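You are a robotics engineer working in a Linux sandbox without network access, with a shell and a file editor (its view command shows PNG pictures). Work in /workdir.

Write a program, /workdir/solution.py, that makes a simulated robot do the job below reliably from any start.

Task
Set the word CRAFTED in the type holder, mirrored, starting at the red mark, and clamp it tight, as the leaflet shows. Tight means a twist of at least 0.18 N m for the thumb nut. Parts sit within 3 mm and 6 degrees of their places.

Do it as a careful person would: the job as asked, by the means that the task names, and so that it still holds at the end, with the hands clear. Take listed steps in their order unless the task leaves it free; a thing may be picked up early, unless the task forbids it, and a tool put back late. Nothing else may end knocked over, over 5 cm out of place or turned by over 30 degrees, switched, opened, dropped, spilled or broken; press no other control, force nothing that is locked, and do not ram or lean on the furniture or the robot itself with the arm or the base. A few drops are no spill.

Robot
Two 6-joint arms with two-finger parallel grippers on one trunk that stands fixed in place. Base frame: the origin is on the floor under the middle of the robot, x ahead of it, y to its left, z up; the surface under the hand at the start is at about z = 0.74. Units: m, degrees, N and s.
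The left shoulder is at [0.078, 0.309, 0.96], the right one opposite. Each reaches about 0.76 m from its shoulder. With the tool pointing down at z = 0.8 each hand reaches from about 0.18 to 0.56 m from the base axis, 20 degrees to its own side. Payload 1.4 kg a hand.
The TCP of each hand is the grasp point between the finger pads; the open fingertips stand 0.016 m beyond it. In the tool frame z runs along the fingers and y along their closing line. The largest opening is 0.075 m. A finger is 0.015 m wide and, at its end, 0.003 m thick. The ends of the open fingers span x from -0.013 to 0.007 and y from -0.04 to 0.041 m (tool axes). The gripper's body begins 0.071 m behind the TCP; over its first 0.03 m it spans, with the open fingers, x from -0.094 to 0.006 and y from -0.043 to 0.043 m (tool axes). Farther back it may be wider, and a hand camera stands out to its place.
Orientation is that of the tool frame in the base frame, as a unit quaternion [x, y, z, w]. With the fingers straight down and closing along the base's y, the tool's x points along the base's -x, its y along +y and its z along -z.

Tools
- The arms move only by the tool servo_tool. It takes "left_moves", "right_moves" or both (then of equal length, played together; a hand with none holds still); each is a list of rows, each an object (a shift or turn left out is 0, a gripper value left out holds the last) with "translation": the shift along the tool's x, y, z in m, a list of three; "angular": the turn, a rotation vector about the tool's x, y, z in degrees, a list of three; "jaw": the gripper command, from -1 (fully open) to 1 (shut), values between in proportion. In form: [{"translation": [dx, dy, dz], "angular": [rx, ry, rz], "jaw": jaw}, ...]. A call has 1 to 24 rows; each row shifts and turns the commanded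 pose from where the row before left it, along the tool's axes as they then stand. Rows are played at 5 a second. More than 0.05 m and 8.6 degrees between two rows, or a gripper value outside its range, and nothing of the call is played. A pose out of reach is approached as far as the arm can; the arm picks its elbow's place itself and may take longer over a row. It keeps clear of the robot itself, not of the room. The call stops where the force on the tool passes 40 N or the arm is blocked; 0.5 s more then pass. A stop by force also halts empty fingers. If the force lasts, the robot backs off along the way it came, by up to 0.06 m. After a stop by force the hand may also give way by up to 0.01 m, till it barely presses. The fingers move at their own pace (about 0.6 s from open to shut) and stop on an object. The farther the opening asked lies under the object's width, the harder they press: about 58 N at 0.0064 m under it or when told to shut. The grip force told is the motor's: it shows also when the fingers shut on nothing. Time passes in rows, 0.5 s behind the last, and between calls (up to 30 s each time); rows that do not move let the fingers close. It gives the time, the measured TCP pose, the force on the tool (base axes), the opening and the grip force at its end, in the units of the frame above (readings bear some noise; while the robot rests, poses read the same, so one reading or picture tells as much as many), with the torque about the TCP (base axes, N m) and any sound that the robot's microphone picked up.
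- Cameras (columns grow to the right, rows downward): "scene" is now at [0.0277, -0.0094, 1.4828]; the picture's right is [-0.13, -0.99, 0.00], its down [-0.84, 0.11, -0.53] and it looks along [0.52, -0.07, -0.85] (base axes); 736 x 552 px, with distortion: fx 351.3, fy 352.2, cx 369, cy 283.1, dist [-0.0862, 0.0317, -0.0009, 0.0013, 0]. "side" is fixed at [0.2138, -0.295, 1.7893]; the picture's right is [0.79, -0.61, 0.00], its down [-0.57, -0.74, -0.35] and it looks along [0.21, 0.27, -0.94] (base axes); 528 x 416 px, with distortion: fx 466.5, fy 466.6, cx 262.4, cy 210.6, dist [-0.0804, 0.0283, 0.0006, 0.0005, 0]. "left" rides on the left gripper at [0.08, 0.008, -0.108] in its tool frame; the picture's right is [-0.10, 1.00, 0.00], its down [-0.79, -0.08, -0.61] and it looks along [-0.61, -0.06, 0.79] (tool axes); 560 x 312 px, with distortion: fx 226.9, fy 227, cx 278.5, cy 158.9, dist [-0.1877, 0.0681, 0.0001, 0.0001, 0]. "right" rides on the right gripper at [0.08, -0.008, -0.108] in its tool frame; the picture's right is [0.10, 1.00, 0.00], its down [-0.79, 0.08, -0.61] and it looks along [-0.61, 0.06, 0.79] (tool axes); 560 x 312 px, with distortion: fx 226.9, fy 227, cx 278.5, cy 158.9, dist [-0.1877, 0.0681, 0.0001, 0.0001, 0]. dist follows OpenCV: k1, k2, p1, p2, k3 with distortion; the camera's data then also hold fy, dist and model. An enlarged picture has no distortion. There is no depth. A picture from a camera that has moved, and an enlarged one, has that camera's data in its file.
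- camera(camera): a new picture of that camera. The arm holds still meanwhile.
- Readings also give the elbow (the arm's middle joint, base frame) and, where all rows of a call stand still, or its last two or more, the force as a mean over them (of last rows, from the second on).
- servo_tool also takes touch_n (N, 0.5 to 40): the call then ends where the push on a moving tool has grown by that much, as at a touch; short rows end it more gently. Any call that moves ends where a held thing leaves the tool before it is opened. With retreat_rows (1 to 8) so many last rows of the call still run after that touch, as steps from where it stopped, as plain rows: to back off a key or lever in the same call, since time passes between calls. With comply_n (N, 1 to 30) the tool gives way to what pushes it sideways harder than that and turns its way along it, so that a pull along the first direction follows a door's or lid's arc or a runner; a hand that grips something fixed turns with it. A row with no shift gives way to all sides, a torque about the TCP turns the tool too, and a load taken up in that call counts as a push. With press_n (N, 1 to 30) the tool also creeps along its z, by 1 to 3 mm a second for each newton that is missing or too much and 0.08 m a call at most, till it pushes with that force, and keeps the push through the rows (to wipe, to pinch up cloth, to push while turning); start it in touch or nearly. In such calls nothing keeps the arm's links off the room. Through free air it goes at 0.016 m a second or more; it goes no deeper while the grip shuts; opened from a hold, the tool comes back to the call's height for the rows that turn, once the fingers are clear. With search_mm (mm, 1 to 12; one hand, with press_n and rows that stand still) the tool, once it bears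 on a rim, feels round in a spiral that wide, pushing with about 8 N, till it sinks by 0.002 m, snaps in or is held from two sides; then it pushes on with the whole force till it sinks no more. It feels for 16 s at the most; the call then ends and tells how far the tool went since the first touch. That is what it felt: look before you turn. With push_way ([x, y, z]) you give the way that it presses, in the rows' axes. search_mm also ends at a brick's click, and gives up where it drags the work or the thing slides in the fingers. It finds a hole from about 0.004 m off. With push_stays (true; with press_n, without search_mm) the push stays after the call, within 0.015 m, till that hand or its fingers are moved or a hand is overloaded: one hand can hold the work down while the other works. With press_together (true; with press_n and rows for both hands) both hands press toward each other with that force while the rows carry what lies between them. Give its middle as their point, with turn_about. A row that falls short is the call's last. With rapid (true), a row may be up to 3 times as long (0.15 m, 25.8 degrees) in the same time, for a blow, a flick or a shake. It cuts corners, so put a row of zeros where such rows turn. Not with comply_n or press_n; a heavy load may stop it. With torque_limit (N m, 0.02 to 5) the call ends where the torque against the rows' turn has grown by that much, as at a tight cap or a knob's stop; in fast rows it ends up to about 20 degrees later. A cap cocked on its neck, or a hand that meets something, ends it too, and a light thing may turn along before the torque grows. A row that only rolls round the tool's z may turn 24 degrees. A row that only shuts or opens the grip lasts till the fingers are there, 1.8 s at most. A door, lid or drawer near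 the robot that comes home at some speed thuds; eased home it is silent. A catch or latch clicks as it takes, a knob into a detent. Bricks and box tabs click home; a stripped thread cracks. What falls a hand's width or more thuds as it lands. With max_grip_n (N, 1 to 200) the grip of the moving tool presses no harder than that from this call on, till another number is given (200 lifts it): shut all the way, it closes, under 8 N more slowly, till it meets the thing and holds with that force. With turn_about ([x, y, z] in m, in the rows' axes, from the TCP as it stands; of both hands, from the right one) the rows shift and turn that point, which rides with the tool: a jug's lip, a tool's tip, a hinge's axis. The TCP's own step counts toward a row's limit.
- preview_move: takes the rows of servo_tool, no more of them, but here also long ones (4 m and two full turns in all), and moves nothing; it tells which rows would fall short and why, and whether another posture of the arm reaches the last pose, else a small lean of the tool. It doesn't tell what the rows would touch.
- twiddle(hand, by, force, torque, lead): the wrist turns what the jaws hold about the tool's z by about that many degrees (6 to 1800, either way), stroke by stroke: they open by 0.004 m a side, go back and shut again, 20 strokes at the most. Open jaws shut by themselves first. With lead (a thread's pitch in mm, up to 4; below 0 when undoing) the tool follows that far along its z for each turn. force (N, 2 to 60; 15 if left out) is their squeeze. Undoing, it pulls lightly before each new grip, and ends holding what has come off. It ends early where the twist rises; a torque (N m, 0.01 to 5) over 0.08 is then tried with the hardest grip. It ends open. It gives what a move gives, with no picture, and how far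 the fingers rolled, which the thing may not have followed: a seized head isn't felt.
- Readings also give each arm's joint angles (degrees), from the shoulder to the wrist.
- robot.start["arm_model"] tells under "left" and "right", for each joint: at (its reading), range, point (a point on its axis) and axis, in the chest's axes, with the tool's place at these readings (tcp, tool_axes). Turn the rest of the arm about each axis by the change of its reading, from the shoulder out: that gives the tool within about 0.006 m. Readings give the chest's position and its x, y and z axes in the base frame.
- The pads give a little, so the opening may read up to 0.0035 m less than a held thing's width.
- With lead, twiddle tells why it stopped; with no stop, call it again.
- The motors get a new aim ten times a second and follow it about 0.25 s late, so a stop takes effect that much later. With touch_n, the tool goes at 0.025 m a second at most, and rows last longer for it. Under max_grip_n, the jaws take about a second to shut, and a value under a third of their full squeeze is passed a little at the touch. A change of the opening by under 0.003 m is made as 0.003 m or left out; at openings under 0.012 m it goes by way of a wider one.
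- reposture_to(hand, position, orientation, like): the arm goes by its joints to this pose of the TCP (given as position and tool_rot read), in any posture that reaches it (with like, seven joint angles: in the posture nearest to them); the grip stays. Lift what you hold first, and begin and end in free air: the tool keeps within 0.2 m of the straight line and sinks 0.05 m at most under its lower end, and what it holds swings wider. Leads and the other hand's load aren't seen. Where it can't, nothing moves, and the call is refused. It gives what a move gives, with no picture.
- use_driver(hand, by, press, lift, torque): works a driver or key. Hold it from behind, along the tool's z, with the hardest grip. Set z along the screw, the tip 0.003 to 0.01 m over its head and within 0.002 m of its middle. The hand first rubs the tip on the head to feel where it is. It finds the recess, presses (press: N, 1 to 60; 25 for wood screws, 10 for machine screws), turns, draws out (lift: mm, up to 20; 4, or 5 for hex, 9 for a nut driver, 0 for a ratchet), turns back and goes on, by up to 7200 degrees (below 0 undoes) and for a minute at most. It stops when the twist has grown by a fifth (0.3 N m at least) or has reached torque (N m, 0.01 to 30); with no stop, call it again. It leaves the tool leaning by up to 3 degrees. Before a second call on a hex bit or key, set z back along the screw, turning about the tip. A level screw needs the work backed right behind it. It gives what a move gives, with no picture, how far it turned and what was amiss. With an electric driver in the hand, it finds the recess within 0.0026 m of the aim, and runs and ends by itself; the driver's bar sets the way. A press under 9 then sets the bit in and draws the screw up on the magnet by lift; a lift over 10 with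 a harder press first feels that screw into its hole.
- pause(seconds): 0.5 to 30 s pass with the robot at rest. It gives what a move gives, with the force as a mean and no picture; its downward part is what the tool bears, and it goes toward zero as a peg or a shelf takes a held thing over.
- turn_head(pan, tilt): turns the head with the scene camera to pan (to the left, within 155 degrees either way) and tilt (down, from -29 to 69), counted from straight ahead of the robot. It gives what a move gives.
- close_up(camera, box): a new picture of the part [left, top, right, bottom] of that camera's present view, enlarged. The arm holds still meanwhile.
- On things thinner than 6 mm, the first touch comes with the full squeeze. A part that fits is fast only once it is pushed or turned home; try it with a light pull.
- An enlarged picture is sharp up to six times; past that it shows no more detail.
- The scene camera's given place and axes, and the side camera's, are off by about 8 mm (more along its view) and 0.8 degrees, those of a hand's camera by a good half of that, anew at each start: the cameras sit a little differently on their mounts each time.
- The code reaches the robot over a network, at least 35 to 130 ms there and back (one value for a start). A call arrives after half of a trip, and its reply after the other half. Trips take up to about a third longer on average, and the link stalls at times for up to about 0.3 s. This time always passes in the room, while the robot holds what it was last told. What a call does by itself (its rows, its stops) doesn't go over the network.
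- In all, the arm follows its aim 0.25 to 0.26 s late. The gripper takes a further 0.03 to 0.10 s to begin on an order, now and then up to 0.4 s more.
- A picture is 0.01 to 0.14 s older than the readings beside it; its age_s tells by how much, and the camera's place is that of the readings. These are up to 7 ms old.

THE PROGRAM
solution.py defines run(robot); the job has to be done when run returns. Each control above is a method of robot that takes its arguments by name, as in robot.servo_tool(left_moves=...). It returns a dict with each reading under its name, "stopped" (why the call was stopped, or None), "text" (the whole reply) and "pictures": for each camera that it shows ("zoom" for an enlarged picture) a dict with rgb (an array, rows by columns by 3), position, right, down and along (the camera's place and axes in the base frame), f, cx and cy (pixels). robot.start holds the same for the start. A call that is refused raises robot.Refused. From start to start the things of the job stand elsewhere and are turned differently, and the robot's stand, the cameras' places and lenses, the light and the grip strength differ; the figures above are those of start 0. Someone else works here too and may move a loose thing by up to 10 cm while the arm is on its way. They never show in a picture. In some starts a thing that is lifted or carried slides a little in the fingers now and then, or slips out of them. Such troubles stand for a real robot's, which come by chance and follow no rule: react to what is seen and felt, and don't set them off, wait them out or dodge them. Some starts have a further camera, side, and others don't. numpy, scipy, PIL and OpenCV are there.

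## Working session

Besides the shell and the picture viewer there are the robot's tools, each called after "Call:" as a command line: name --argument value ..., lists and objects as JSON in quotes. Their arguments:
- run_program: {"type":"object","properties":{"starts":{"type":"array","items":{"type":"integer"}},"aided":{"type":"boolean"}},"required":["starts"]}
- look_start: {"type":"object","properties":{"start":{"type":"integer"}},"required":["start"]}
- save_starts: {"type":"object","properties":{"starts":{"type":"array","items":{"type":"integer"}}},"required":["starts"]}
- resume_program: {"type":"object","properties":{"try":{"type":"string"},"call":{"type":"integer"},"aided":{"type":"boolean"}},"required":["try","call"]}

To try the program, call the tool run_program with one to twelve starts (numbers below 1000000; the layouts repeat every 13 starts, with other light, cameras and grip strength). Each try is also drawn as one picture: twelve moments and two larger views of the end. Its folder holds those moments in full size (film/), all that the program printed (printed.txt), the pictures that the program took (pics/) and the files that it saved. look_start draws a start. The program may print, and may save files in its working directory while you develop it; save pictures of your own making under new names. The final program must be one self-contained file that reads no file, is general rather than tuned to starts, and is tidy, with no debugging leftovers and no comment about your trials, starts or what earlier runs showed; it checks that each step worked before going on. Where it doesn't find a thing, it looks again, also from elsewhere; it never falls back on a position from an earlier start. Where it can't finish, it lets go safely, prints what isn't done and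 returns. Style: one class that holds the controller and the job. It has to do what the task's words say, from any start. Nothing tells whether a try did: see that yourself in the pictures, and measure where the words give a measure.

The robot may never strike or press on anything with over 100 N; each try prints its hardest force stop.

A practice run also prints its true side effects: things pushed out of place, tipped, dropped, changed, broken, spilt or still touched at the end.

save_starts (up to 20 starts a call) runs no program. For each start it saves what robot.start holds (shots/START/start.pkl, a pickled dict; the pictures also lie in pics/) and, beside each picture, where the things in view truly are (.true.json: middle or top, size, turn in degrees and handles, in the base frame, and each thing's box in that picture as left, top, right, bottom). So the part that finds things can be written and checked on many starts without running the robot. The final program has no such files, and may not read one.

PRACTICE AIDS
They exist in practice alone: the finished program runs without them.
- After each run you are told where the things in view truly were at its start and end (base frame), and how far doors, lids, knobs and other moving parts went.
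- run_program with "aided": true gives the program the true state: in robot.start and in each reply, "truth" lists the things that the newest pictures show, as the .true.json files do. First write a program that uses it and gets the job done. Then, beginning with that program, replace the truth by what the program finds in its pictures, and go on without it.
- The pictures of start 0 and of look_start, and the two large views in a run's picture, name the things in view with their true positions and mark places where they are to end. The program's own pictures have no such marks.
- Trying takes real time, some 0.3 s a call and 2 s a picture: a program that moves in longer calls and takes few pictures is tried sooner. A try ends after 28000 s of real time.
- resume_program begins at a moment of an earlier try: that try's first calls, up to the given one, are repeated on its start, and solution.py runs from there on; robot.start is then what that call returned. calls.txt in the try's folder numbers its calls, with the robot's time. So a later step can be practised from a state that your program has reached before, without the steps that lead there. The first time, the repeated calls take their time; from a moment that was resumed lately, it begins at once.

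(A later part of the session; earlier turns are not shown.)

```bash
cd /workdir; cat src/f_survey.py
```

```text
    # ------------------------------------------------------------ the survey of the table

    def head_view(self, point, times):
        return self.zoom("scene", self.head, point, times)

    def survey(self):
        """Park the arms and bring the list of things up to date; loose things that look unchanged are not examined again."""
        for arm in self.arms:
            self.park(arm)
        if self.holder is None:
            self.call("turn_head", pan=(0, 15, -15)[self.stalls % 3], tilt=56)
            self.head, self.overview = camera_pose(self.call("camera", camera="scene")["pictures"]["scene"]), None
        view = self.head_view(OVERVIEW, 1.3)
        sight = sight_of(view, lambda point: self.head_view(point, 5.8))
        changed, self.overview = differences(self.overview, view), view
        self.loose = [item for item in self.loose if item.support > 0.5 and not (changed & silhouette(view, item, 2)).any()]
        close = self.find_holder(sight)
        self.find_fixtures(sight)
        if self.plate is None or self.on_holder(self.plate) or (changed & silhouette(view, self.plate, 4)).any():
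            self.find_plate(sight)
        if self.plate is None and len(self.row) == len(ROW):
            self.read_plate(close)
        if len(self.row) < len(ROW) or self.plate and not self.on_holder(self.plate):
            self.read_row(close)
        self.read_studs(close)
        self.find_loose(sight)

    def find_fixtures(self, sight):
        """The leaflet, the duster and the boards."""
        view, seen, free = sight.view, sight.materials, sight.table & ~silhouette(sight.view, self.holder, 2)
        self.fixtures, self.boards = [], []
        solid = morph(morph((seen.grey | seen.red) & free & (seen.light > -0.15), cv2.MORPH_CLOSE, 15), cv2.MORPH_OPEN, 17)
        for pixels in blobs(solid, 3000):
            points = on_plane(view, pixels, TABLE)[:, :2]
            right, left = (points[np.argmin(points @ [1, s])] for s in (1, -1))
            along = unit(left - right)
            back = np.array([along[1], -along[0]])
            right, left = (right + along * extreme + back * (np.quantile((points - right) @ back, 0.01) - 0.003)
                           for extreme in (-0.008, (left - right) @ along + 0.008))
            self.fixtures.append(block("leaflet", [right, left, left + 0.2 * back, right + 0.2 * back], 0.25, 0.1 * back))
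            free &= ~silhouette(view, self.fixtures[-1], 1)
        for pixels in blobs(morph(morph(seen.brass & free, cv2.MORPH_CLOSE, 3), cv2.MORPH_OPEN, 9), 1500):
            cloth = filled(view, pixels, 4) & ~seen.green
            outline = cv2.convexHull(on_plane(view, np.argwhere(cloth)[:, ::-1], TABLE)[:, :2].astype(np.float32))[:, 0]
            self.fixtures.append(block("duster", outline.astype(float), 0.034))
            free &= ~morph(cloth, cv2.MORPH_DILATE, 5)
        for pixels in blobs(morph(morph(seen.wood & free, cv2.MORPH_OPEN, 3), cv2.MORPH_CLOSE, 5), 2000):
            self.boards.append(block("board", oblong(view, pixels, TABLE + BOARD / 2).corners, BOARD))
        self.fixtures += self.boards

    def ground(self, place):
        """The height of the table, the board or the holder at a place."""
        supports = [self.holder, *self.boards, *[self.plate] * self.plate_on]
        return max(TABLE, *(1 - cast(item.form, item.T, [place[0], place[1], 1], -UP[None])[0][0] for item in supports))

    def footing(self, view, point, height):
        """Where a thing rests if a spot at this height over its foot is seen in line with a point."""
        for level in TABLE + np.array([SLOT_FLOOR * MM, PLATE_TOP * MM, HOLDER_TOP * MM, BOARD, 0]):
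            place = on_plane(view, project(view, point), level + height) - height * UP
            if abs(self.ground(place) - level) < 0.002:
                break
        return place

    def on_holder(self, item, margin=0.01):
        x, y, _ = np.abs(apply(inv(self.holder.T), middle_of(item)))
        return x < HOLDER_END * MM + margin and y < 0.03 + margin

    def find_holder(self, sight):
        """Find the holder by its shape and its red mark. Gives a close view of it, whose pose is put right by it."""
        marks = [on_plane(sight.view, pixels.mean(0), TABLE + 0.015) for pixels in blobs(sight.materials.red & sight.table, 30)]
        form, guesses = holder_shape(), holder_guesses(sight, marks)
        if self.holder:
            still = any(apart(apply(self.holder.T, RED_MARK), point) < 0.012 for point in marks)
            guesses.insert(0 if still else len(guesses), self.holder.T)
        for T in guesses:
            view = self.head_view(apply(T, [0, 0, 0.015]), 5.5)
            covers = [(item.form, T @ inv(self.holder.T) @ item.T) for item in self.mounted()] if self.holder else ()
            found = locate(view, form, T, spread_of([0.015, 0.015, 0.0003 if self.holder else 0.015], [0.3, 0.3, 3]), covers, 0.02)
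            if found.support > 0.35:
                break
        else:
            self.holder, self.plate, self.plate_on, self.row, self.nuts = None, None, False, [], {}
            setback("the holder is not to be seen")
        level = flat([*found.T[:2, 3], TABLE], yaw_of(found.T))
        view.T = level @ inv(found.T) @ view.T
        if self.holder is None:
            self.head = sight.view.T = view.T
        for part in self.mounted():
            part.T = level @ inv(self.holder.T) @ part.T
        self.holder = thing("holder", form, level, doubt=spread_of([0.0015, 0.0015, 0.0005], [0.15, 0.15, 0.8]))
        sight.close_views.append(view)
        return view

    def find_plate(self, sight):
        """Find the plate on its rails or elsewhere on the table; a part of it may lie on the holder."""
        form, self.plate, self.plate_on = plate_shape(), None, False
        for bar in dark_bars(sight, [self.holder] + [item for item in self.fixtures if item.name == "leaflet"], 0.1 * self.stalls):
            hidden = turn("z", bar.yaw)[:2, 0] * max(PLATE_LENGTH - bar.length, 0) / 2
            middle = min(bar.middle + hidden, bar.middle - hidden, key=lambda place: apart(place, self.holder.T))
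            view = sight.closer([*middle, TABLE + 0.016])
            sight.close_views.append(view)
            found = self.fit_plate(view, flat([*middle, TABLE + 0.016], wrap(bar.yaw + 90, 180) - 90))
            self.note2("plate", round(bar.length, 3), round(found.support, 2), round(found.T[2, 3], 4), round(lean_of(found.T), 1))
            if found.support > 0.5:
                level = lean_of(found.T) < 0.5 and found.T[2, 3] < TABLE + 0.018
                self.plate = thing("plate", form, found.T, doubt=spread_of([0.002, 0.002, 0.003], [0.7, 0.7, 1]) if level else spread_of(0.004, 3))
                if self.plate_home is None and level and found.T[2, 3] > TABLE + BOARD:
                    self.plate_home = found.T
                return

    def fit_plate(self, view, T):
        """Fit the plate in line with pose T: level on its rails or on the table, or else as it may lie on other things."""
        def rested(start):
            """The lowest pose on the same line of sight at which the plate cuts through nothing."""
            poses = np.array([pose(on_plane(view, project(view, start[:3, 3]), TABLE + z), start[:3, :3]) for z in np.arange(45) * MM])
            points = placed(poses, form.points)
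            return poses[np.argmax((clearance(points, [self.holder, *self.row, *self.boards]) > -0.001) & (points[..., 2].min(1) > TABLE - 0.001))]

        form, on_board = plate_shape(), clearance(np.array([[[*T[:2, 3], TABLE]]]), self.boards)[0] < 0.005
        start = pose(on_plane(view, project(view, T[:3, 3]), TABLE + (BOARD + RAILS) * on_board), T[:3, :3])
        level = locate(view, form, start, spread_of([0.01, 0.01, 0.0001], [0.1, 0.1, 3]), (), 0.015)
        cuts = rested(level.T)[2, 3] > level.T[2, 3] + 0.002
        if level.support > 0.66 and not cuts:
            return level
        tilted = locate(view, form, rested(level.T), spread_of([0.015, 0.015, 0.003], 4), (), 0.025)
        tilted.T = rested(tilted.T)
        return tilted if cuts or tilted.support > level.support + 0.05 and lean_of(tilted.T) > 1.5 else level

    def read_plate(self, close):
        """Find the plate seated on the holder or lying askew on it."""
        form, seat, covers = plate_shape(), self.holder.T @ pose([0, 0, PLATE_SEAT * MM]), [(item.form, item.T) for item in self.row]
        self.plate_on = fit(close, form, seat, spread_of(0.0003, 0.2), covers, reaches=(3, 2, 2)).support > 0.48
        if not self.plate_on:
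            starts = [nudged(seat, [0, 0, 0.016, 0, 0, np.radians(angle)]) for angle in range(-12, 13, 6)]
            askew = max((locate(close, form, T, spread_of([0.02, 0.02, 0.002], [3, 3, 4]), (), 0.04) for T in starts), key=lambda found: found.support)
            self.note2("plate", "askew", round(askew.support, 2))
            if askew.support < 0.6 - 0.03 * self.stalls:
                return
        self.plate = thing("plate", form, seat if self.plate_on else askew.T, doubt=spread_of([0.004, 0.004, 0.006], [5, 3, 1]))

    def read_row(self, view):
        """The pieces that stand in the slot in their order. One that is short of its place counts if the next one can push it up."""
        holder, known, self.row = self.holder.T, len(self.row), []
        for index, name in enumerate(ROW):
            form, T = piece_shape(name), self.face_in_slot(view, name) if name in GLYPHS else holder @ packed(name)
            if T is None:
                break
            covers = [(self.holder.form, holder), (plate_shape(), holder @ pose([0, 0, PLATE_SEAT * MM]))]
            covers += [(item.form, item.T) for item in self.row[-1:]]
            found = fit(view, form, T, spread_of([0.003, 0.003, 0.0001], [0.3, 0.3, 3]), covers, 0.003 * (name == SPACER))
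            x, y, _ = apply(inv(holder @ packed(name)), found.T[:3, 3])
            play = 0.003 if index < known or name == SPACER else min(0.0012 + 0.0004 * self.stalls, 0.0026)
            room = sum(WIDTHS[other] for other in ROW[index + 2:]) * MM - 0.008
            self.note2("row", name, round(found.support, 2), round(x * 1e3, 1), round(y * 1e3, 1))
            if name == SPACER and (found.support < 0.5 or any(item.name == SPACER and item.sure for item in self.loose)):
                break
            if found.support < 0.35 or abs(y) > 0.0013 or not -max(play, room) < x < 0.003:
                break
            self.row.append(thing(name, form, holder @ packed(name) @ pose([x, 0, 0])))

    def face_in_slot(self, view, name):
        """The pose of a letter whose face shows the right way round at its place in the row, or a little short of it."""
        T = self.holder.T @ packed(name)
        for short in (0.001, 0.007):
            match = read_face(view, apply(T, [-short, 0, 0]), T[2, 3] + 0.03, 0.004, name)
            if match.name == name and match.score > 0.55 and abs(wrap(match.yaw - yaw_of(T))) < 15:
                return flat([*match.place, T[2, 3]], yaw_of(T))
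        return None

    def read_studs(self, view):
        """The nuts that sit on the studs."""
        self.nuts = {}
        for side in (1, -1) * self.plate_on:
            fits = [fit(view, nut_shape(), self.holder.T @ pose([side * STUD_AT * MM, 0, z * MM]), spread_of([0.0002, 0.0002, 0.002], 0.3))
                    for z in (PLATE_TOP, PLATE_TOP + 3, THREAD_START)]
            found = max(fits, key=lambda result: result.support)
            self.note2("stud", side, round(found.support, 2), round((found.T[2, 3] - TABLE) * 1e3, 1))
            if found.support > 0.45 and found.T[2, 3] < TABLE + (THREAD_START + 2) * MM:
                self.nuts[side] = thing("nut", nut_shape(), found.T, doubt=spread_of([0.0002, 0.0002, 0.002], 0.5))

    def unexplained(self, sight):
        """The part of a view where a loose thing may yet be found."""
        view, seen = sight.view, sight.materials
        holder = silhouette(view, self.holder, 2)
        free = sight.table & (~holder | seen.brass | (seen.light > np.median(np.r_[seen.light[holder], 0]) + 0.5))
        for item in [*self.row, *self.nuts.values(), *self.loose, *self.fixtures[:-len(self.boards) or None]]:
            free &= ~silhouette(view, item, 2)
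        if self.plate and not self.plate_on:
            free &= ~silhouette(view, self.plate, 2) | morph(seen.brass, cv2.MORPH_OPEN, 4)
        for x in (-STUD_AT, STUD_AT):
            free &= ~filled(view, project(view, apply(self.holder.T, np.array(box(x - 3, x + 3, -3, 3, HOLDER_TOP, STUD_TOP)) * MM)), 2)
        for arm in self.arms:
            fingers, body = (apply(self.tool(arm), points) for points in hand_points(round(arm.opening / MM)))
            for points in np.split(fingers, 2) + [body] * arm.parked:
                free &= ~filled(view, project(view, points), 6)
        return free

    def find_loose(self, sight):
        """Name the small brass and grey things that aren't known yet."""
        view, seen, free = sight.view, sight.materials, self.unexplained(sight)
        bare = ~np.any([silhouette(view, item, 4) for item in [self.holder, *self.boards]], 0)
        for mask, least, examine in ((seen.brass | seen.wood & bare, 1e-4, self.examine_brass), (seen.grey, 0.5e-4, self.examine_grey)):
            for _ in range(25):
                left = blobs(morph(mask & free, cv2.MORPH_OPEN, 2))
                if not left:
                    break
                centre = on_plane(view, left[0].mean(0), TABLE + 0.018)
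                if len(left[0]) * (np.linalg.norm(centre - view.T[:3, 3]) / view.f) ** 2 < least:
                    break
                item = examine(close_view(sight, centre), centre, on_plane(view, left[0], TABLE + 0.018))
                if item and silhouette(view, item, 2)[tuple(left[0].astype(int).T[::-1])].mean() > 0.15:
                    item.sure = item.stance == "upright" and item.support > 0.55 and not self.on_holder(item, 0.03)
                    free &= ~silhouette(view, item, 2)
                else:
                    outline = oblong(view, left[0], TABLE + 0.015).corners
                    item = block("unknown", outline + 0.002 * unit(outline - outline.mean(0) + 1e-4), 0.03)
                    free &= ~filled(view, left[0], 1)
                self.loose.append(item)

    def examine_brass(self, view, centre, points):
        """The letter that stands near centre, or else how a brass piece lies there."""
        level = TABLE + 0.033
        match = read_face(view, read_face(view, centre, level, min(np.abs(points - centre).max(), 0.03)).place, level, 0.008)
        if match.score > 0.52:
            form, foot = piece_shape(match.name), self.footing(view, [*match.place, level], 0.03)
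            found = fit(view, form, flat(foot, match.yaw), spread_of([0.002, 0.002, 0.0002], [0.3, 0.3, 5]))
            letter = thing(match.name, form, found.T, support=max(match.score, found.support))
            if match.score + found.support > 1.22 and self.has_room(letter):
                return letter
        return self.best_guess(view, centre, [("brass", piece_shape("brass"), stance) for stance in (*LYING, "head")], 0.4)

    def examine_grey(self, view, centre, points):
        nut = self.best_guess(view, centre, kinds_of("nut")[:1], 0.35)
        if nut and nut.support > 0.55:
            return nut
        kinds = kinds_of("nut")[1:] if self.plate_on else kinds_of(SPACER)[:3]
        return self.best_guess(view, centre, kinds, nut.support + 0.1 if nut else 0.4) or nut

    def best_guess(self, view, centre, kinds, least, nearby=False, leans=(0,)):
        """Try each kind (name, shape, stance) at all yaws near a point; the best fit, if its support is enough.

        From nearby the search is wider and the thing's tilt is fitted too. What lies may be tried at further leans.
        """
        spread = spread_of([0.006, 0.006, 0.005], [12, 12, 10]) if nearby else spread_of([0.003, 0.003, 0.0002], [0.5, 0.5, 8])
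        guesses = []
        for name, form, stance in kinds:
            for lean in leans if stance in LYING else (0,):
                R = turn("y", lean) @ STANCES[stance]
                height = np.ptp(form.corners @ R[2])
                foot = self.footing(view, centre, 0.7 * height)
                for yaw in range(0, 1 if (name, stance) == ("nut", "upright") else 360, 15):
                    score, T = best_shift(view, form, resting(form, R, foot, yaw), (), 0.016 if nearby else 0.008)
                    T = resting(form, R, self.footing(view, middle_of(thing(name, form, T)), height / 2), yaw)
                    guesses.append((score, thing(name, form, T, stance)))
        best = None
        for _, item in sorted(guesses, key=lambda guess: -guess[0])[:10 * len(leans)]:
            found = fit(view, item.form, item.T, spread, reaches=(10, 8, 6, 5, 4, 3, 2, 2) if nearby else (5, 4, 3, 2, 2))
            item.T, item.support = found.T, found.support
            if found.support > least and self.has_room(item):
                best, least = item, found.support
        return best

    def has_room(self, item):
        """Whether a thing can be where it seems to be, and not inside the holder or what sits in it."""
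        return clearance(middle_of(item)[None, None], [self.holder, *self.mounted()])[0] > 0.003

    def inspect(self, item, name):
        """Look at a doubtful thing from close by, to tell whether it is the one named and how it rests."""
        centre = middle_of(item)
        tools = np.array([pose(centre + 0.035 * UP, hand_turn(yaw, tilt)) for yaw in SWIVELS for tilt in (0, 10, 20, 30, 40, 50)])
        tools[:, :3, 3] += 0.02 * tools[:, :3, 0] - 0.02 * tools[:, :3, 2]
        costs = np.array([self.reach_cost(arm, tools) for arm in self.arms]) + self.tightness(tools, 0.075, None)
        costs += np.abs(tools[:, 2, 0]) + np.cos(np.arange(len(tools)) * (1 + self.stalls)) * 0.2 * self.stalls
        a, k = np.unravel_index(costs.argmin(), costs.shape)
        found = None
        if np.isfinite(costs[a, k]):
            self.hover(self.arms[a], self.joints_for(self.arms[a], tools[k]), jaw=-1)
            view = self.glance(self.arms[a], centre, 2.2)
            found = self.best_guess(view, centre, kinds_of(name), 0.45, True, (0, -45, 45) if self.on_holder(item) else (0,))
        if found is None:
            item.name, item.tried = "unknown", item.tried + [name]
            return
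        if name in GLYPHS and found.stance == "upright":
            face = apply(found.T, [0, 0, 0.03])
            match = read_face(view, face, face[2], 0.004)
            found.name, found.form = match.name, piece_shape(match.name)
            found.T = found.T @ flat((0, 0, 0), 90 * round((match.yaw - yaw_of(found.T)) / 90))
        found.sure, found.doubt, stance = True, spread_of(0.0015, 3), STANCES[found.stance]
        foot = self.footing(view, middle_of(found), np.ptp(found.form.corners @ stance[2]) / 2)
        level = resting(found.form, stance, foot, heading(found.T[:3, :3] @ stance[0]))
        if lean_of(level @ inv(found.T)) < 9 and abs(level[2, 3] - found.T[2, 3]) < 0.008:
            found.T, found.doubt = level, spread_of([0.002, 0.002, 0.001], [0.7, 0.7, 2.5])
        self.loose = [other for other in self.loose if other is not item] + [found]

    def look_around(self):
        """Look over the table with the hands' cameras, for what the head doesn't show."""
        for arm in self.arms:
            for swing in (-35, -5, 25):
                self.hover(arm, np.array([swing * arm.outward, 20, 75, 55, 0, 0]), jaw=-1)
                ahead = self.tool(arm) @ arm.eye @ [0, 0, 0.2, 1]
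                sight = sight_of(self.glance(arm, ahead[:3], 1.2), lambda point: self.glance(arm, point, 2.5))
                if self.plate is None:
                    self.find_plate(sight)
                self.find_loose(sight)

    def find(self, name, near):
        """The loose thing of this name that is nearest to a place; doubtful things are inspected until one is sure."""
        for looked_around in (False, True):
            alike = [name] + ["brass"] * (name in GLYPHS) + ["unknown"] + [SPACER, "nut"] * (name not in GLYPHS and looked_around)
            while candidates := [item for item in self.loose if item.name in alike and name not in item.tried]:
                item = min(candidates, key=lambda c: alike.index(c.name) + apart(middle_of(c), near) - self.on_holder(c) / 2)
                if item.sure and item.name in alike[:1] + ["brass"]:
                    return item
                if item.sure:
                    item.tried = item.tried + [name]
                else:
                    self.inspect(item, name)
            if not looked_around:
                self.look_around()
        self.overview = None
        return setback(f"the {name} is not to be seen")

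    def find_nut(self, near):
        """A nut looks the same from both faces, so which is its top is told by how it was last put down there."""
        nut = self.find("nut", near)
        last = next((T for T in self.nut_rests if apart(T, nut.T) < (0.1 if nut.stance == "side" else 0.03)), nut.T)
        if last[:3, 2] @ nut.T[:3, 2] < -0.5:
            nut.T, nut.stance = nut.T @ NUT_OVER, nut.stance.replace("upright", "head")
        return nut
```

```bash
cd /workdir; cat src/h_hands.py
```

```text
    # ------------------------------------------------------------ taking and putting

    def check_face(self, item, view):
        """Make sure from close by that a standing letter is the one it was taken for, and turned as it seemed."""
        if item.name in GLYPHS and item.stance == "upright":
            face = apply(item.T, [0, 0, 0.03])
            match = read_face(view, face, face[2], 0.002, item.name)
            self.note("face", item.name, match.name, match.score, wrap(match.yaw - yaw_of(item.T)))
            if match.score > 0.55 and (match.name != item.name or abs(wrap(match.yaw - yaw_of(item.T))) > 45):
                setback(f"the {item.name} reads as something else from close by")

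    def close_in(self, arm, item, grip):
        """Bring the open fingers round a thing, looking and correcting until they are at the grip."""
        for attempt in range(6):
            if not self.settle(arm, self.joints_for(arm, item.T @ grip), 0.0018, 0.0013):
                setback(f"something stops the hand above the {item.name}")
            if not self.look(arm, item, 0.005, self.glance(arm, middle_of(item), 1.5 if item.name == "plate" else 3.5)):
                setback(f"the {item.name} isn't between the fingers")
            miss = gap(item.T @ grip, self.tool(arm))[:3] / (1 + 0.12 * attempt + 0.5 * (item.stance in LYING))
            self.note2("take", item.name, (miss * 1e3).round(1))
            if abs(miss[2]) < 0.0013 and np.linalg.norm(miss[:2]) < 0.002:
                return
        setback(f"the fingers don't get to the {item.name}")

    def take(self, arm, item, grip):
        """Pick a thing up; grip is the tool's pose in the thing's frame.

        Fingers that catch a piece's wide foot try again higher. On the thin plate they go deeper, or until they touch what is under it.
        """
        least, most = width_across(item, item.T @ grip)
        narrow, wide = (self.tightness((item.T @ grip)[None], most + 2 * spare, item)[0] for spare in (SPARE, AMPLE))
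        opening, item.sure = most + 2 * (AMPLE if wide < narrow + 0.3 else SPARE), False
        self.failed_grips.append(item.T @ grip)
        self.hover(arm, self.joints_for(arm, item.T @ grip), jaw=jaw_for(opening))
        view = self.glance(arm, middle_of(item), 1.5 if item.name == "plate" else 2.4)
        if not self.look(arm, item, 0.018, view):
            setback(f"the {item.name} isn't where it was")
        self.check_face(item, view)
        for rise in (0.0, 0.0025):
            self.close_in(arm, item, inv(item.T) @ shifted(item.T @ grip, rise * UP))
            if item.name == "plate":
                self.move(arm, self.upwards(arm, -0.004, 0.002))
            self.set_jaw(arm, 0, max_grip_n=40)
            if arm.opening < most + 0.001:
                break
            self.note("opening", arm.opening, least, most)
            self.relax(arm)
            self.set_jaw(arm, opening)
        if not least - 0.004 < arm.opening < most + 0.001:
            self.note("opening", arm.opening, least, most)
            setback(f"the grip on the {item.name} is wrong")
        arm.held, arm.hold, arm.hold_known = item, hold_on(item, self.tool(arm)), False
        item.T = self.tool(arm) @ arm.hold
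        self.loose = [other for other in self.loose if other is not item]
        self.relax(arm)
        self.move(arm, self.upwards(arm, 0.02, 0.005))
        if arm.opening < least - 0.004:
            setback(f"the {item.name} slipped out")
        self.failed_grips = []

    def lower(self, arm, depth):
        """Go down by depth and a little more; gives how much of the depth is left, below 0 if nothing bears the hand."""
        start = fk(arm.base, arm.read)[2, 3]
        self.move(arm, self.upwards(arm, -depth - 0.008, 0.003))
        return depth - (start - fk(arm.base, arm.read)[2, 3])

    def let_go(self, arm):
        self.relax(arm)
        self.set_jaw(arm, min(arm.opening + 2 * SPARE, 0.075))
        arm.held = None
        self.move(arm, self.upwards(arm, 0.03, 0.006))

    def feasible(self, arm, tool):
        """Whether the hand can bring what it holds to this pose of the tool."""
        return np.isfinite(self.reach_cost(arm, tool[None]) + self.tightness(tool[None], arm.opening, arm.held, 0.002))[0]

    def set_down(self, arm, rest):
        """Put the held thing down at about this pose. If it has slid in the fingers, the hand turns to make up for it where it can."""
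        tool = rest @ inv(arm.hold)
        self.travel(arm, self.joints_for(arm, tool))
        if self.look_at_held(arm, self.glance(arm, self.tool(arm)[:3, 3], 1.3 if arm.held.name == "plate" else 3)):
            tool = rest @ inv(arm.hold) if self.feasible(arm, rest @ inv(arm.hold)) else tool
        feet = [apply(T, arm.held.form.corners)[:, 2].min() for T in (rest, tool @ arm.hold)]
        self.settle(arm, lifted(arm.base, self.joints_for(arm, tool), 0.008 + feet[0] - feet[1]))
        if self.lower(arm, 0.008) < -0.005:
            self.lower(arm, 0.0)
        if arm.held.name == "nut":
            self.nut_rests.insert(0, tool @ arm.hold)
        self.let_go(arm)

    # ------------------------------------------------------------ setting things in the holder

    def offset(self, arm, place):
        """The held thing's pose as seen from its place in the holder."""
        return inv(self.holder.T @ place) @ self.tool(arm) @ arm.hold

    def sight_place(self, arm):
        """Measure the holder and the held thing in one picture."""
        view = self.glance(arm, (self.tool(arm) @ arm.hold)[:3, 3], 1.3 if arm.held.name == "plate" else 2.0)
        if not self.look_at_held(arm, view):
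            setback(f"the {arm.held.name} isn't in the fingers as it should be")
        if not self.look(arm, self.holder, 0.008, view):
            setback("the holder isn't where it was")

    def line_up(self, arm, place, height, tolerance):
        """Hold the thing at a height over its place in the holder, within a tolerance along and across the slot."""
        marks = HOLES * (arm.held.name == "plate")
        for attempt in range(8):
            if not self.feasible(arm, shifted(self.holder.T @ place, 0.003 * UP) @ inv(arm.hold)):
                setback(f"the {arm.held.name} can't be set the way it is held")
            self.settle(arm, self.joints_for(arm, shifted(self.holder.T @ place, height * UP) @ inv(arm.hold)), min(tolerance), 0.002)
            self.sight_place(arm)
            offset = self.offset(arm, place)
            self.note("line_up", arm.held.name, gap(pose(), offset))
            if np.all(np.abs(apply(offset, marks) - marks)[:, :2] < np.multiply(tolerance, 1 + 0.12 * attempt)) and lean_of(offset) < 3 + attempt / 2:
                return
        setback(f"the {arm.held.name} doesn't line up")

    def slide(self, arm, by):
        """Lead the held piece along the slot towards the red mark."""
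        self.relax(arm)
        tool = self.tool(arm)
        start = self.joints_for(arm, tool) - arm.read
        steps = between(np.zeros(3), self.holder.T[:3, 0] * by - 0.001 * UP, int(by / 0.002) + 1)
        self.move(arm, [self.joints_for(arm, shifted(tool, step)) - start for step in steps])

    def set_piece(self, arm, place):
        """Lower the held piece into the slot beside the last one and slide it up to that.

        The spacer has little room: it keeps away from the last letter, and if it lands on the slot's end it is slid off that.
        """
        name = arm.held.name
        for _ in range(4):
            if name == SPACER:
                self.line_up(arm, place, 0.033, (0.0015, 0.0015))
            self.line_up(arm, place, 0.015, (0.0018 if name == SPACER else 0.003, 0.0009))
            left = self.lower(arm, self.offset(arm, place)[2, 3])
            self.note("lowered", left)
            if name == SPACER and left > 0.004:
                self.slide(arm, 0.006)
                left = self.lower(arm, self.offset(arm, place)[2, 3])
                self.note("lowered again", left)
            if left < 0.004:
                self.slide(arm, packed(name)[0, 3] - place[0, 3] + 0.008)
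                return self.let_go(arm)
            self.relax(arm)
        setback(f"the {name} doesn't go into the slot")

    def wriggle(self, arm, tool, width):
        """Zigzag by width (mm) round a pose of the tool, by the swing and the wrist, while the shoulder leans lightly on what bears the hand."""
        q = self.joints_for(arm, tool)
        degrees_per_mm = MM / np.linalg.norm(jacobian(arm.base, q)[:3], axis=0)
        corners = [(0, 0)] + [(across, width * (-1) ** k) for k, across in enumerate(np.linspace(width, -width, 13))] + [(0, 0)]
        path = [[across, 10, 0, out, 0, 0] for (_, start), (across, end) in zip(corners, corners[1:]) for out in between(start, end, 4)]
        self.move(arm, list(q + degrees_per_mm * path))

    def set_plate(self, arm, place):
        """Work the held plate over the row and the studs, and let it go once the studs are in both holes."""
        def higher_hole():
            self.sight_place(arm)
            self.note("wriggled", gap(pose(), self.offset(arm, place)))
            return apply(self.offset(arm, place), HOLES)[:, 2].max()

        self.line_up(arm, place, 0.0165, (0.002, 0.002))
        for aside, width in ((0, 4.7), (0, 8.5), (-1.2, 4.7), (1.2, 4.7), (-1, 8.5), (1, 8.5)):
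            aim = place @ pose([aside * MM, 0, 0])
            self.line_up(arm, aim, 0.0115, (0.001, 0.001))
            self.wriggle(arm, shifted(self.holder.T @ aim, 0.008 * UP) @ inv(arm.hold), width)
            height = higher_hole()
            if 0.004 < height < 0.0073:
                self.lower(arm, 0.0)
                height = higher_hole()
            if height < 0.0058:
                return self.let_go(arm)
            self.relax(arm)
        setback("the plate doesn't go over the studs")

    def set_nut(self, arm, place):
        """Put the held nut on its stud. Where it lands on the stud's top, that known height corrects its seen distance."""
        for _ in range(8):
            self.line_up(arm, place, 0.0075, (0.0008, 0.0008))
            self.lower(arm, self.offset(arm, place)[2, 3] - 0.002)
            self.sight_place(arm)
            seen = self.offset(arm, place)[:3, 3]
            ray = self.offset(arm, place)[:3, :3] @ (inv(arm.hold) @ arm.eye)[:3, 3]
            height = seen[2] - ray[2] * (seen[:2] @ ray[:2]) / (ray[:2] @ ray[:2])
            self.note("nut lowered", (seen * 1e3).round(1), height)
            if height < -0.003:
                arm.hold, arm.refuge = arm.hold @ NUT_OVER, arm.refuge @ NUT_OVER
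                setback("the nut slides over the thread, so it is upside down")
            if height < 0.0016 and np.linalg.norm(seen[:2]) < 0.0025:
                return self.let_go(arm)
            step = ray / ray[2] * np.clip((STUD_TOP - THREAD_START) * MM - seen[2], -0.002, 0.002)
            arm.hold = arm.hold @ pose(step @ self.offset(arm, place)[:3, :3])
            self.relax(arm)
        setback("the nut doesn't go on its stud")

    def entry(self, name):
        """Where in the holder a piece is lowered: some way from the last one."""
        edge = apply(inv(self.holder.T), self.row[-1].T[:3, 3])[0] / MM - WIDTHS[self.row[-1].name] / 2 if self.row else SLOT_END
        return pose(np.array([edge - (2.5 if name == SPACER else 6) - WIDTHS[name] / 2, 0, SLOT_FLOOR]) * MM)

    def advance(self, item, place, finish):
        """Make one move with a thing: to its place in the holder, where finish sets it, or else to a free spot. False if there is none."""
        goal, top = self.holder.T @ place, apply(item.T, item.form.corners)[:, 2].max()
        for item.floor in FLOORS[FLOORS < top - 0.002]:
            if move := self.plan_plate(item, goal) if item is self.plate else self.plan(item, goal, finish is not None):
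                break
        else:
            move = self.plan_plate_detour(item) if item is self.plate else None
        if move is None:
            item.sure = False
            return False
        arm = move.arm
        self.note("advance", item.name, item.stance, arm.name, "direct" if move.rest is None else (move.rest[:2, 3].round(2), round(yaw_of(move.rest))), self.joints_for(arm, item.T @ move.grip).round().tolist())
        self.take(arm, item, move.grip)
        arm.refuge = self.refuge(arm, item)
        if move.rest is not None:
            self.set_down(arm, move.rest)
            self.detours += 1
            return True
        self.hover(arm, self.joints_for(arm, self.holder.T @ place @ inv(arm.hold)))
        if item.name != "plate":
            self.look_at_held(arm, self.glance(arm, self.tool(arm)[:3, 3], 3.5))
        self.sight_place(arm)
        finish(arm, place)
        return True

    # ------------------------------------------------------------ tightening

    def sweep(self, plan, start, end, sink=0.0):
        """Joints that turn the fingers round the nut from one heading to another, sinking meanwhile."""
        steps = between(np.array([start, 0]), np.array([end, sink]), int(abs(end - start) / 7.6) + 1)
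        return [self.joints_for(plan.arm, shifted(self.stroke_pose(plan.nut, yaw, plan.tilt), -depth * UP)) for yaw, depth in steps]

    def sight_nut(self, plan, reach):
        """Measure the holder and the nut on its stud; gives the nut's height in the holder (mm)."""
        view = self.glance(plan.arm, plan.nut.T[:3, 3], 2.0)
        if not (self.look(plan.arm, self.holder, reach, view) and self.look(plan.arm, plan.nut, 0.003, view)):
            setback("the nut isn't on its stud")
        return (inv(self.holder.T) @ plan.nut.T)[2, 3] / MM

    def wind_back(self, plan):
        """Bring the open fingers round the nut to the beginning of a stroke; gives the nut's height."""
        arm = plan.arm
        self.move(arm, self.sweep(plan, heading(-self.tool(arm)[:3, 0]), plan.first))
        height = self.sight_nut(plan, 0.005)
        for _ in range(3):
            start, = self.sweep(plan, plan.first, plan.first)
            if np.linalg.norm(gap(fk(arm.base, start), fk(arm.base, arm.read))[:3]) < 0.003:
                break
            self.settle(arm, start)
            height = self.sight_nut(plan, 0.005)
        return height

    def grip_nut(self, arm, force):
        self.set_jaw(arm, 0, max_grip_n=force)
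        if not 0.021 < arm.opening < 0.029:
            self.note("opening", arm.opening)
            setback("the grip on the nut is wrong")

    def run_down(self, plan):
        """Spin the nut down in quick strokes under a light grip, until it is near the plate or sinks no more."""
        heights, stroke = [self.wind_back(plan)], (plan.first - plan.last) / 360
        while heights[-1] > NUT_DOWN and (len(heights) < 6 or heights[-6] - heights[-1] > 2 * stroke):
            self.grip_nut(plan.arm, 25)
            self.move(plan.arm, self.sweep(plan, plan.first, plan.last, 0.002))
            self.set_jaw(plan.arm, NUT_ROOM)
            heights.append(self.wind_back(plan))
        self.note("heights", np.round(heights, 1).tolist())

    def feel_stroke(self, plan, stride):
        """One stroke under the full grip, in steps that get small as it resists. Gives the greatest twist beyond the joints' friction."""
        arm, yaw, twists = plan.arm, plan.first - 12, [0.0]
        self.move(arm, self.sweep(plan, plan.first, yaw))
        friction = np.clip(self.reply[arm.name + "_torque"][2], 0.06, 0.2)
        self.grip_nut(arm, 200)
        while yaw > plan.last and twists[-1] < TWIST and sum(twist > 0.1 for twist in twists) < 16:
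            step = stride if twists[-1] < 0.08 else 3
            self.move(arm, self.sweep(plan, yaw, yaw - step))
            yaw -= step
            twists.append(self.reply[arm.name + "_torque"][2] - friction)
        self.note("twists", friction, np.round(twists[1:], 2).tolist())
        self.relax(arm)
        self.set_jaw(arm, NUT_ROOM)
        return max(twists)

    def screw_down(self, side):
        """Turn a nut down its stud until it is tight on the plate."""
        plan = self.plan_strokes(self.nuts[side]) or setback("no hand can turn the nut")
        arm = plan.arm
        self.hover(arm, self.sweep(plan, plan.first, plan.first)[0], jaw=jaw_for(NUT_ROOM))
        self.sight_nut(plan, 0.018)
        self.turning = plan.nut
        self.settle(arm, self.sweep(plan, plan.first, plan.first)[0])
        self.run_down(plan)
        for _ in range(int(1800 / (plan.first - plan.last))):
            twist = self.feel_stroke(plan, 3 if side in self.tight else 7)
            height = self.wind_back(plan)
            self.note("stroke", twist, height)
            if twist > 0.8 * TWIST:
                if height > NUT_DOWN + 0.7:
                    setback("the nut binds before it is down")
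                return self.tight.append(side)
        setback("the nut doesn't get tight")

    # ------------------------------------------------------------ the order of the work

    def missing(self):
        """The steps that aren't done yet, in their order."""
        steps = [f"set the {name}" for name in ROW[len(self.row):]] + ["put the plate on"] * (not self.plate_on)
        return steps + ["put a nut on"] * (2 - len(self.nuts)) + ["tighten a nut"] * (len(TIGHTENING) - len(self.tight))

    def next_step(self):
        """Make the next move of the job. What lies on the holder and doesn't belong there yet is cleared away first."""
        if len(self.nuts) == 2:
            self.screw_down(TIGHTENING[len(self.tight)])
            return
        self.tight = []
        if len(self.row) < len(ROW):
            place, finish = self.entry(ROW[len(self.row)]), self.set_piece
            item = self.find(ROW[len(self.row)], self.holder.T)
        elif not self.plate_on:
            place, finish = pose([-0.4 * MM, 0, (PLATE_SEAT + 6) * MM]), self.set_plate
            item = self.plate or self.look_around() or self.plate or setback("the plate is not to be seen")
        else:
            place, finish = pose([(-1 if 1 in self.nuts else 1) * STUD_AT * MM, 0, THREAD_START * MM]), self.set_nut
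            item = self.find_nut(self.holder.T @ place)
        strays = [other for other in self.loose if other is not item and other.name != "unknown" and other.support > 0.5 and self.on_holder(other, 0)]
        if not any(self.advance(other, place, None) for other in strays) and not self.advance(item, place, finish):
            setback(f"no hand can get at the {item.name}")

    def free_hands(self):
        """Put down what a hand still holds, and open fingers that are shut on something."""
        for arm in self.arms:
            if arm.held and arm.opening > 0.006 and arm.refuge is not None:
                rest, arm.refuge = arm.refuge, None
                self.relax(arm)
                self.set_down(arm, rest)
            elif arm.held or self.reply[arm.name + "_gripper_force"] > 5:
                self.let_go(arm)

    def work(self):
        """Go on step by step until a look at the table shows the job done, or too many steps in a row have brought nothing."""
        fewest, relapses = len(self.missing()), 0
        while self.stalls < PATIENCE:
            detours = self.detours
            try:
                self.free_hands()
                self.survey()
                self.note("survey", len(self.missing()), [(item.name, item.stance[0], round(item.support, 2)) for item in self.loose if item.stance != "upright" or not item.sure])
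                if not self.missing():
                    return
                if len(self.missing()) < fewest:
                    fewest, self.stalls, self.detours, detours = len(self.missing()), 0, 0, 0
                elif len(self.missing()) > fewest and relapses < 3:
                    fewest, relapses = len(self.missing()), relapses + 1
                for arm in self.arms:
                    self.calibrate(arm)
                self.next_step()
            except (InterruptedError, self.robot.Refused) as trouble:
                print(f"Looking again, as {trouble}.")
            self.stalls += self.detours == detours or self.detours > 4
        self.give_up()

    def give_up(self):
        """Leave the hands empty and clear, and tell what isn't done."""
        for _ in range(4):
            with suppress(InterruptedError, self.robot.Refused):
                self.free_hands()
                for arm in self.arms:
                    self.park(arm)
        print("Not done:", ", ".join(self.missing()) or "the last look at the work")
```

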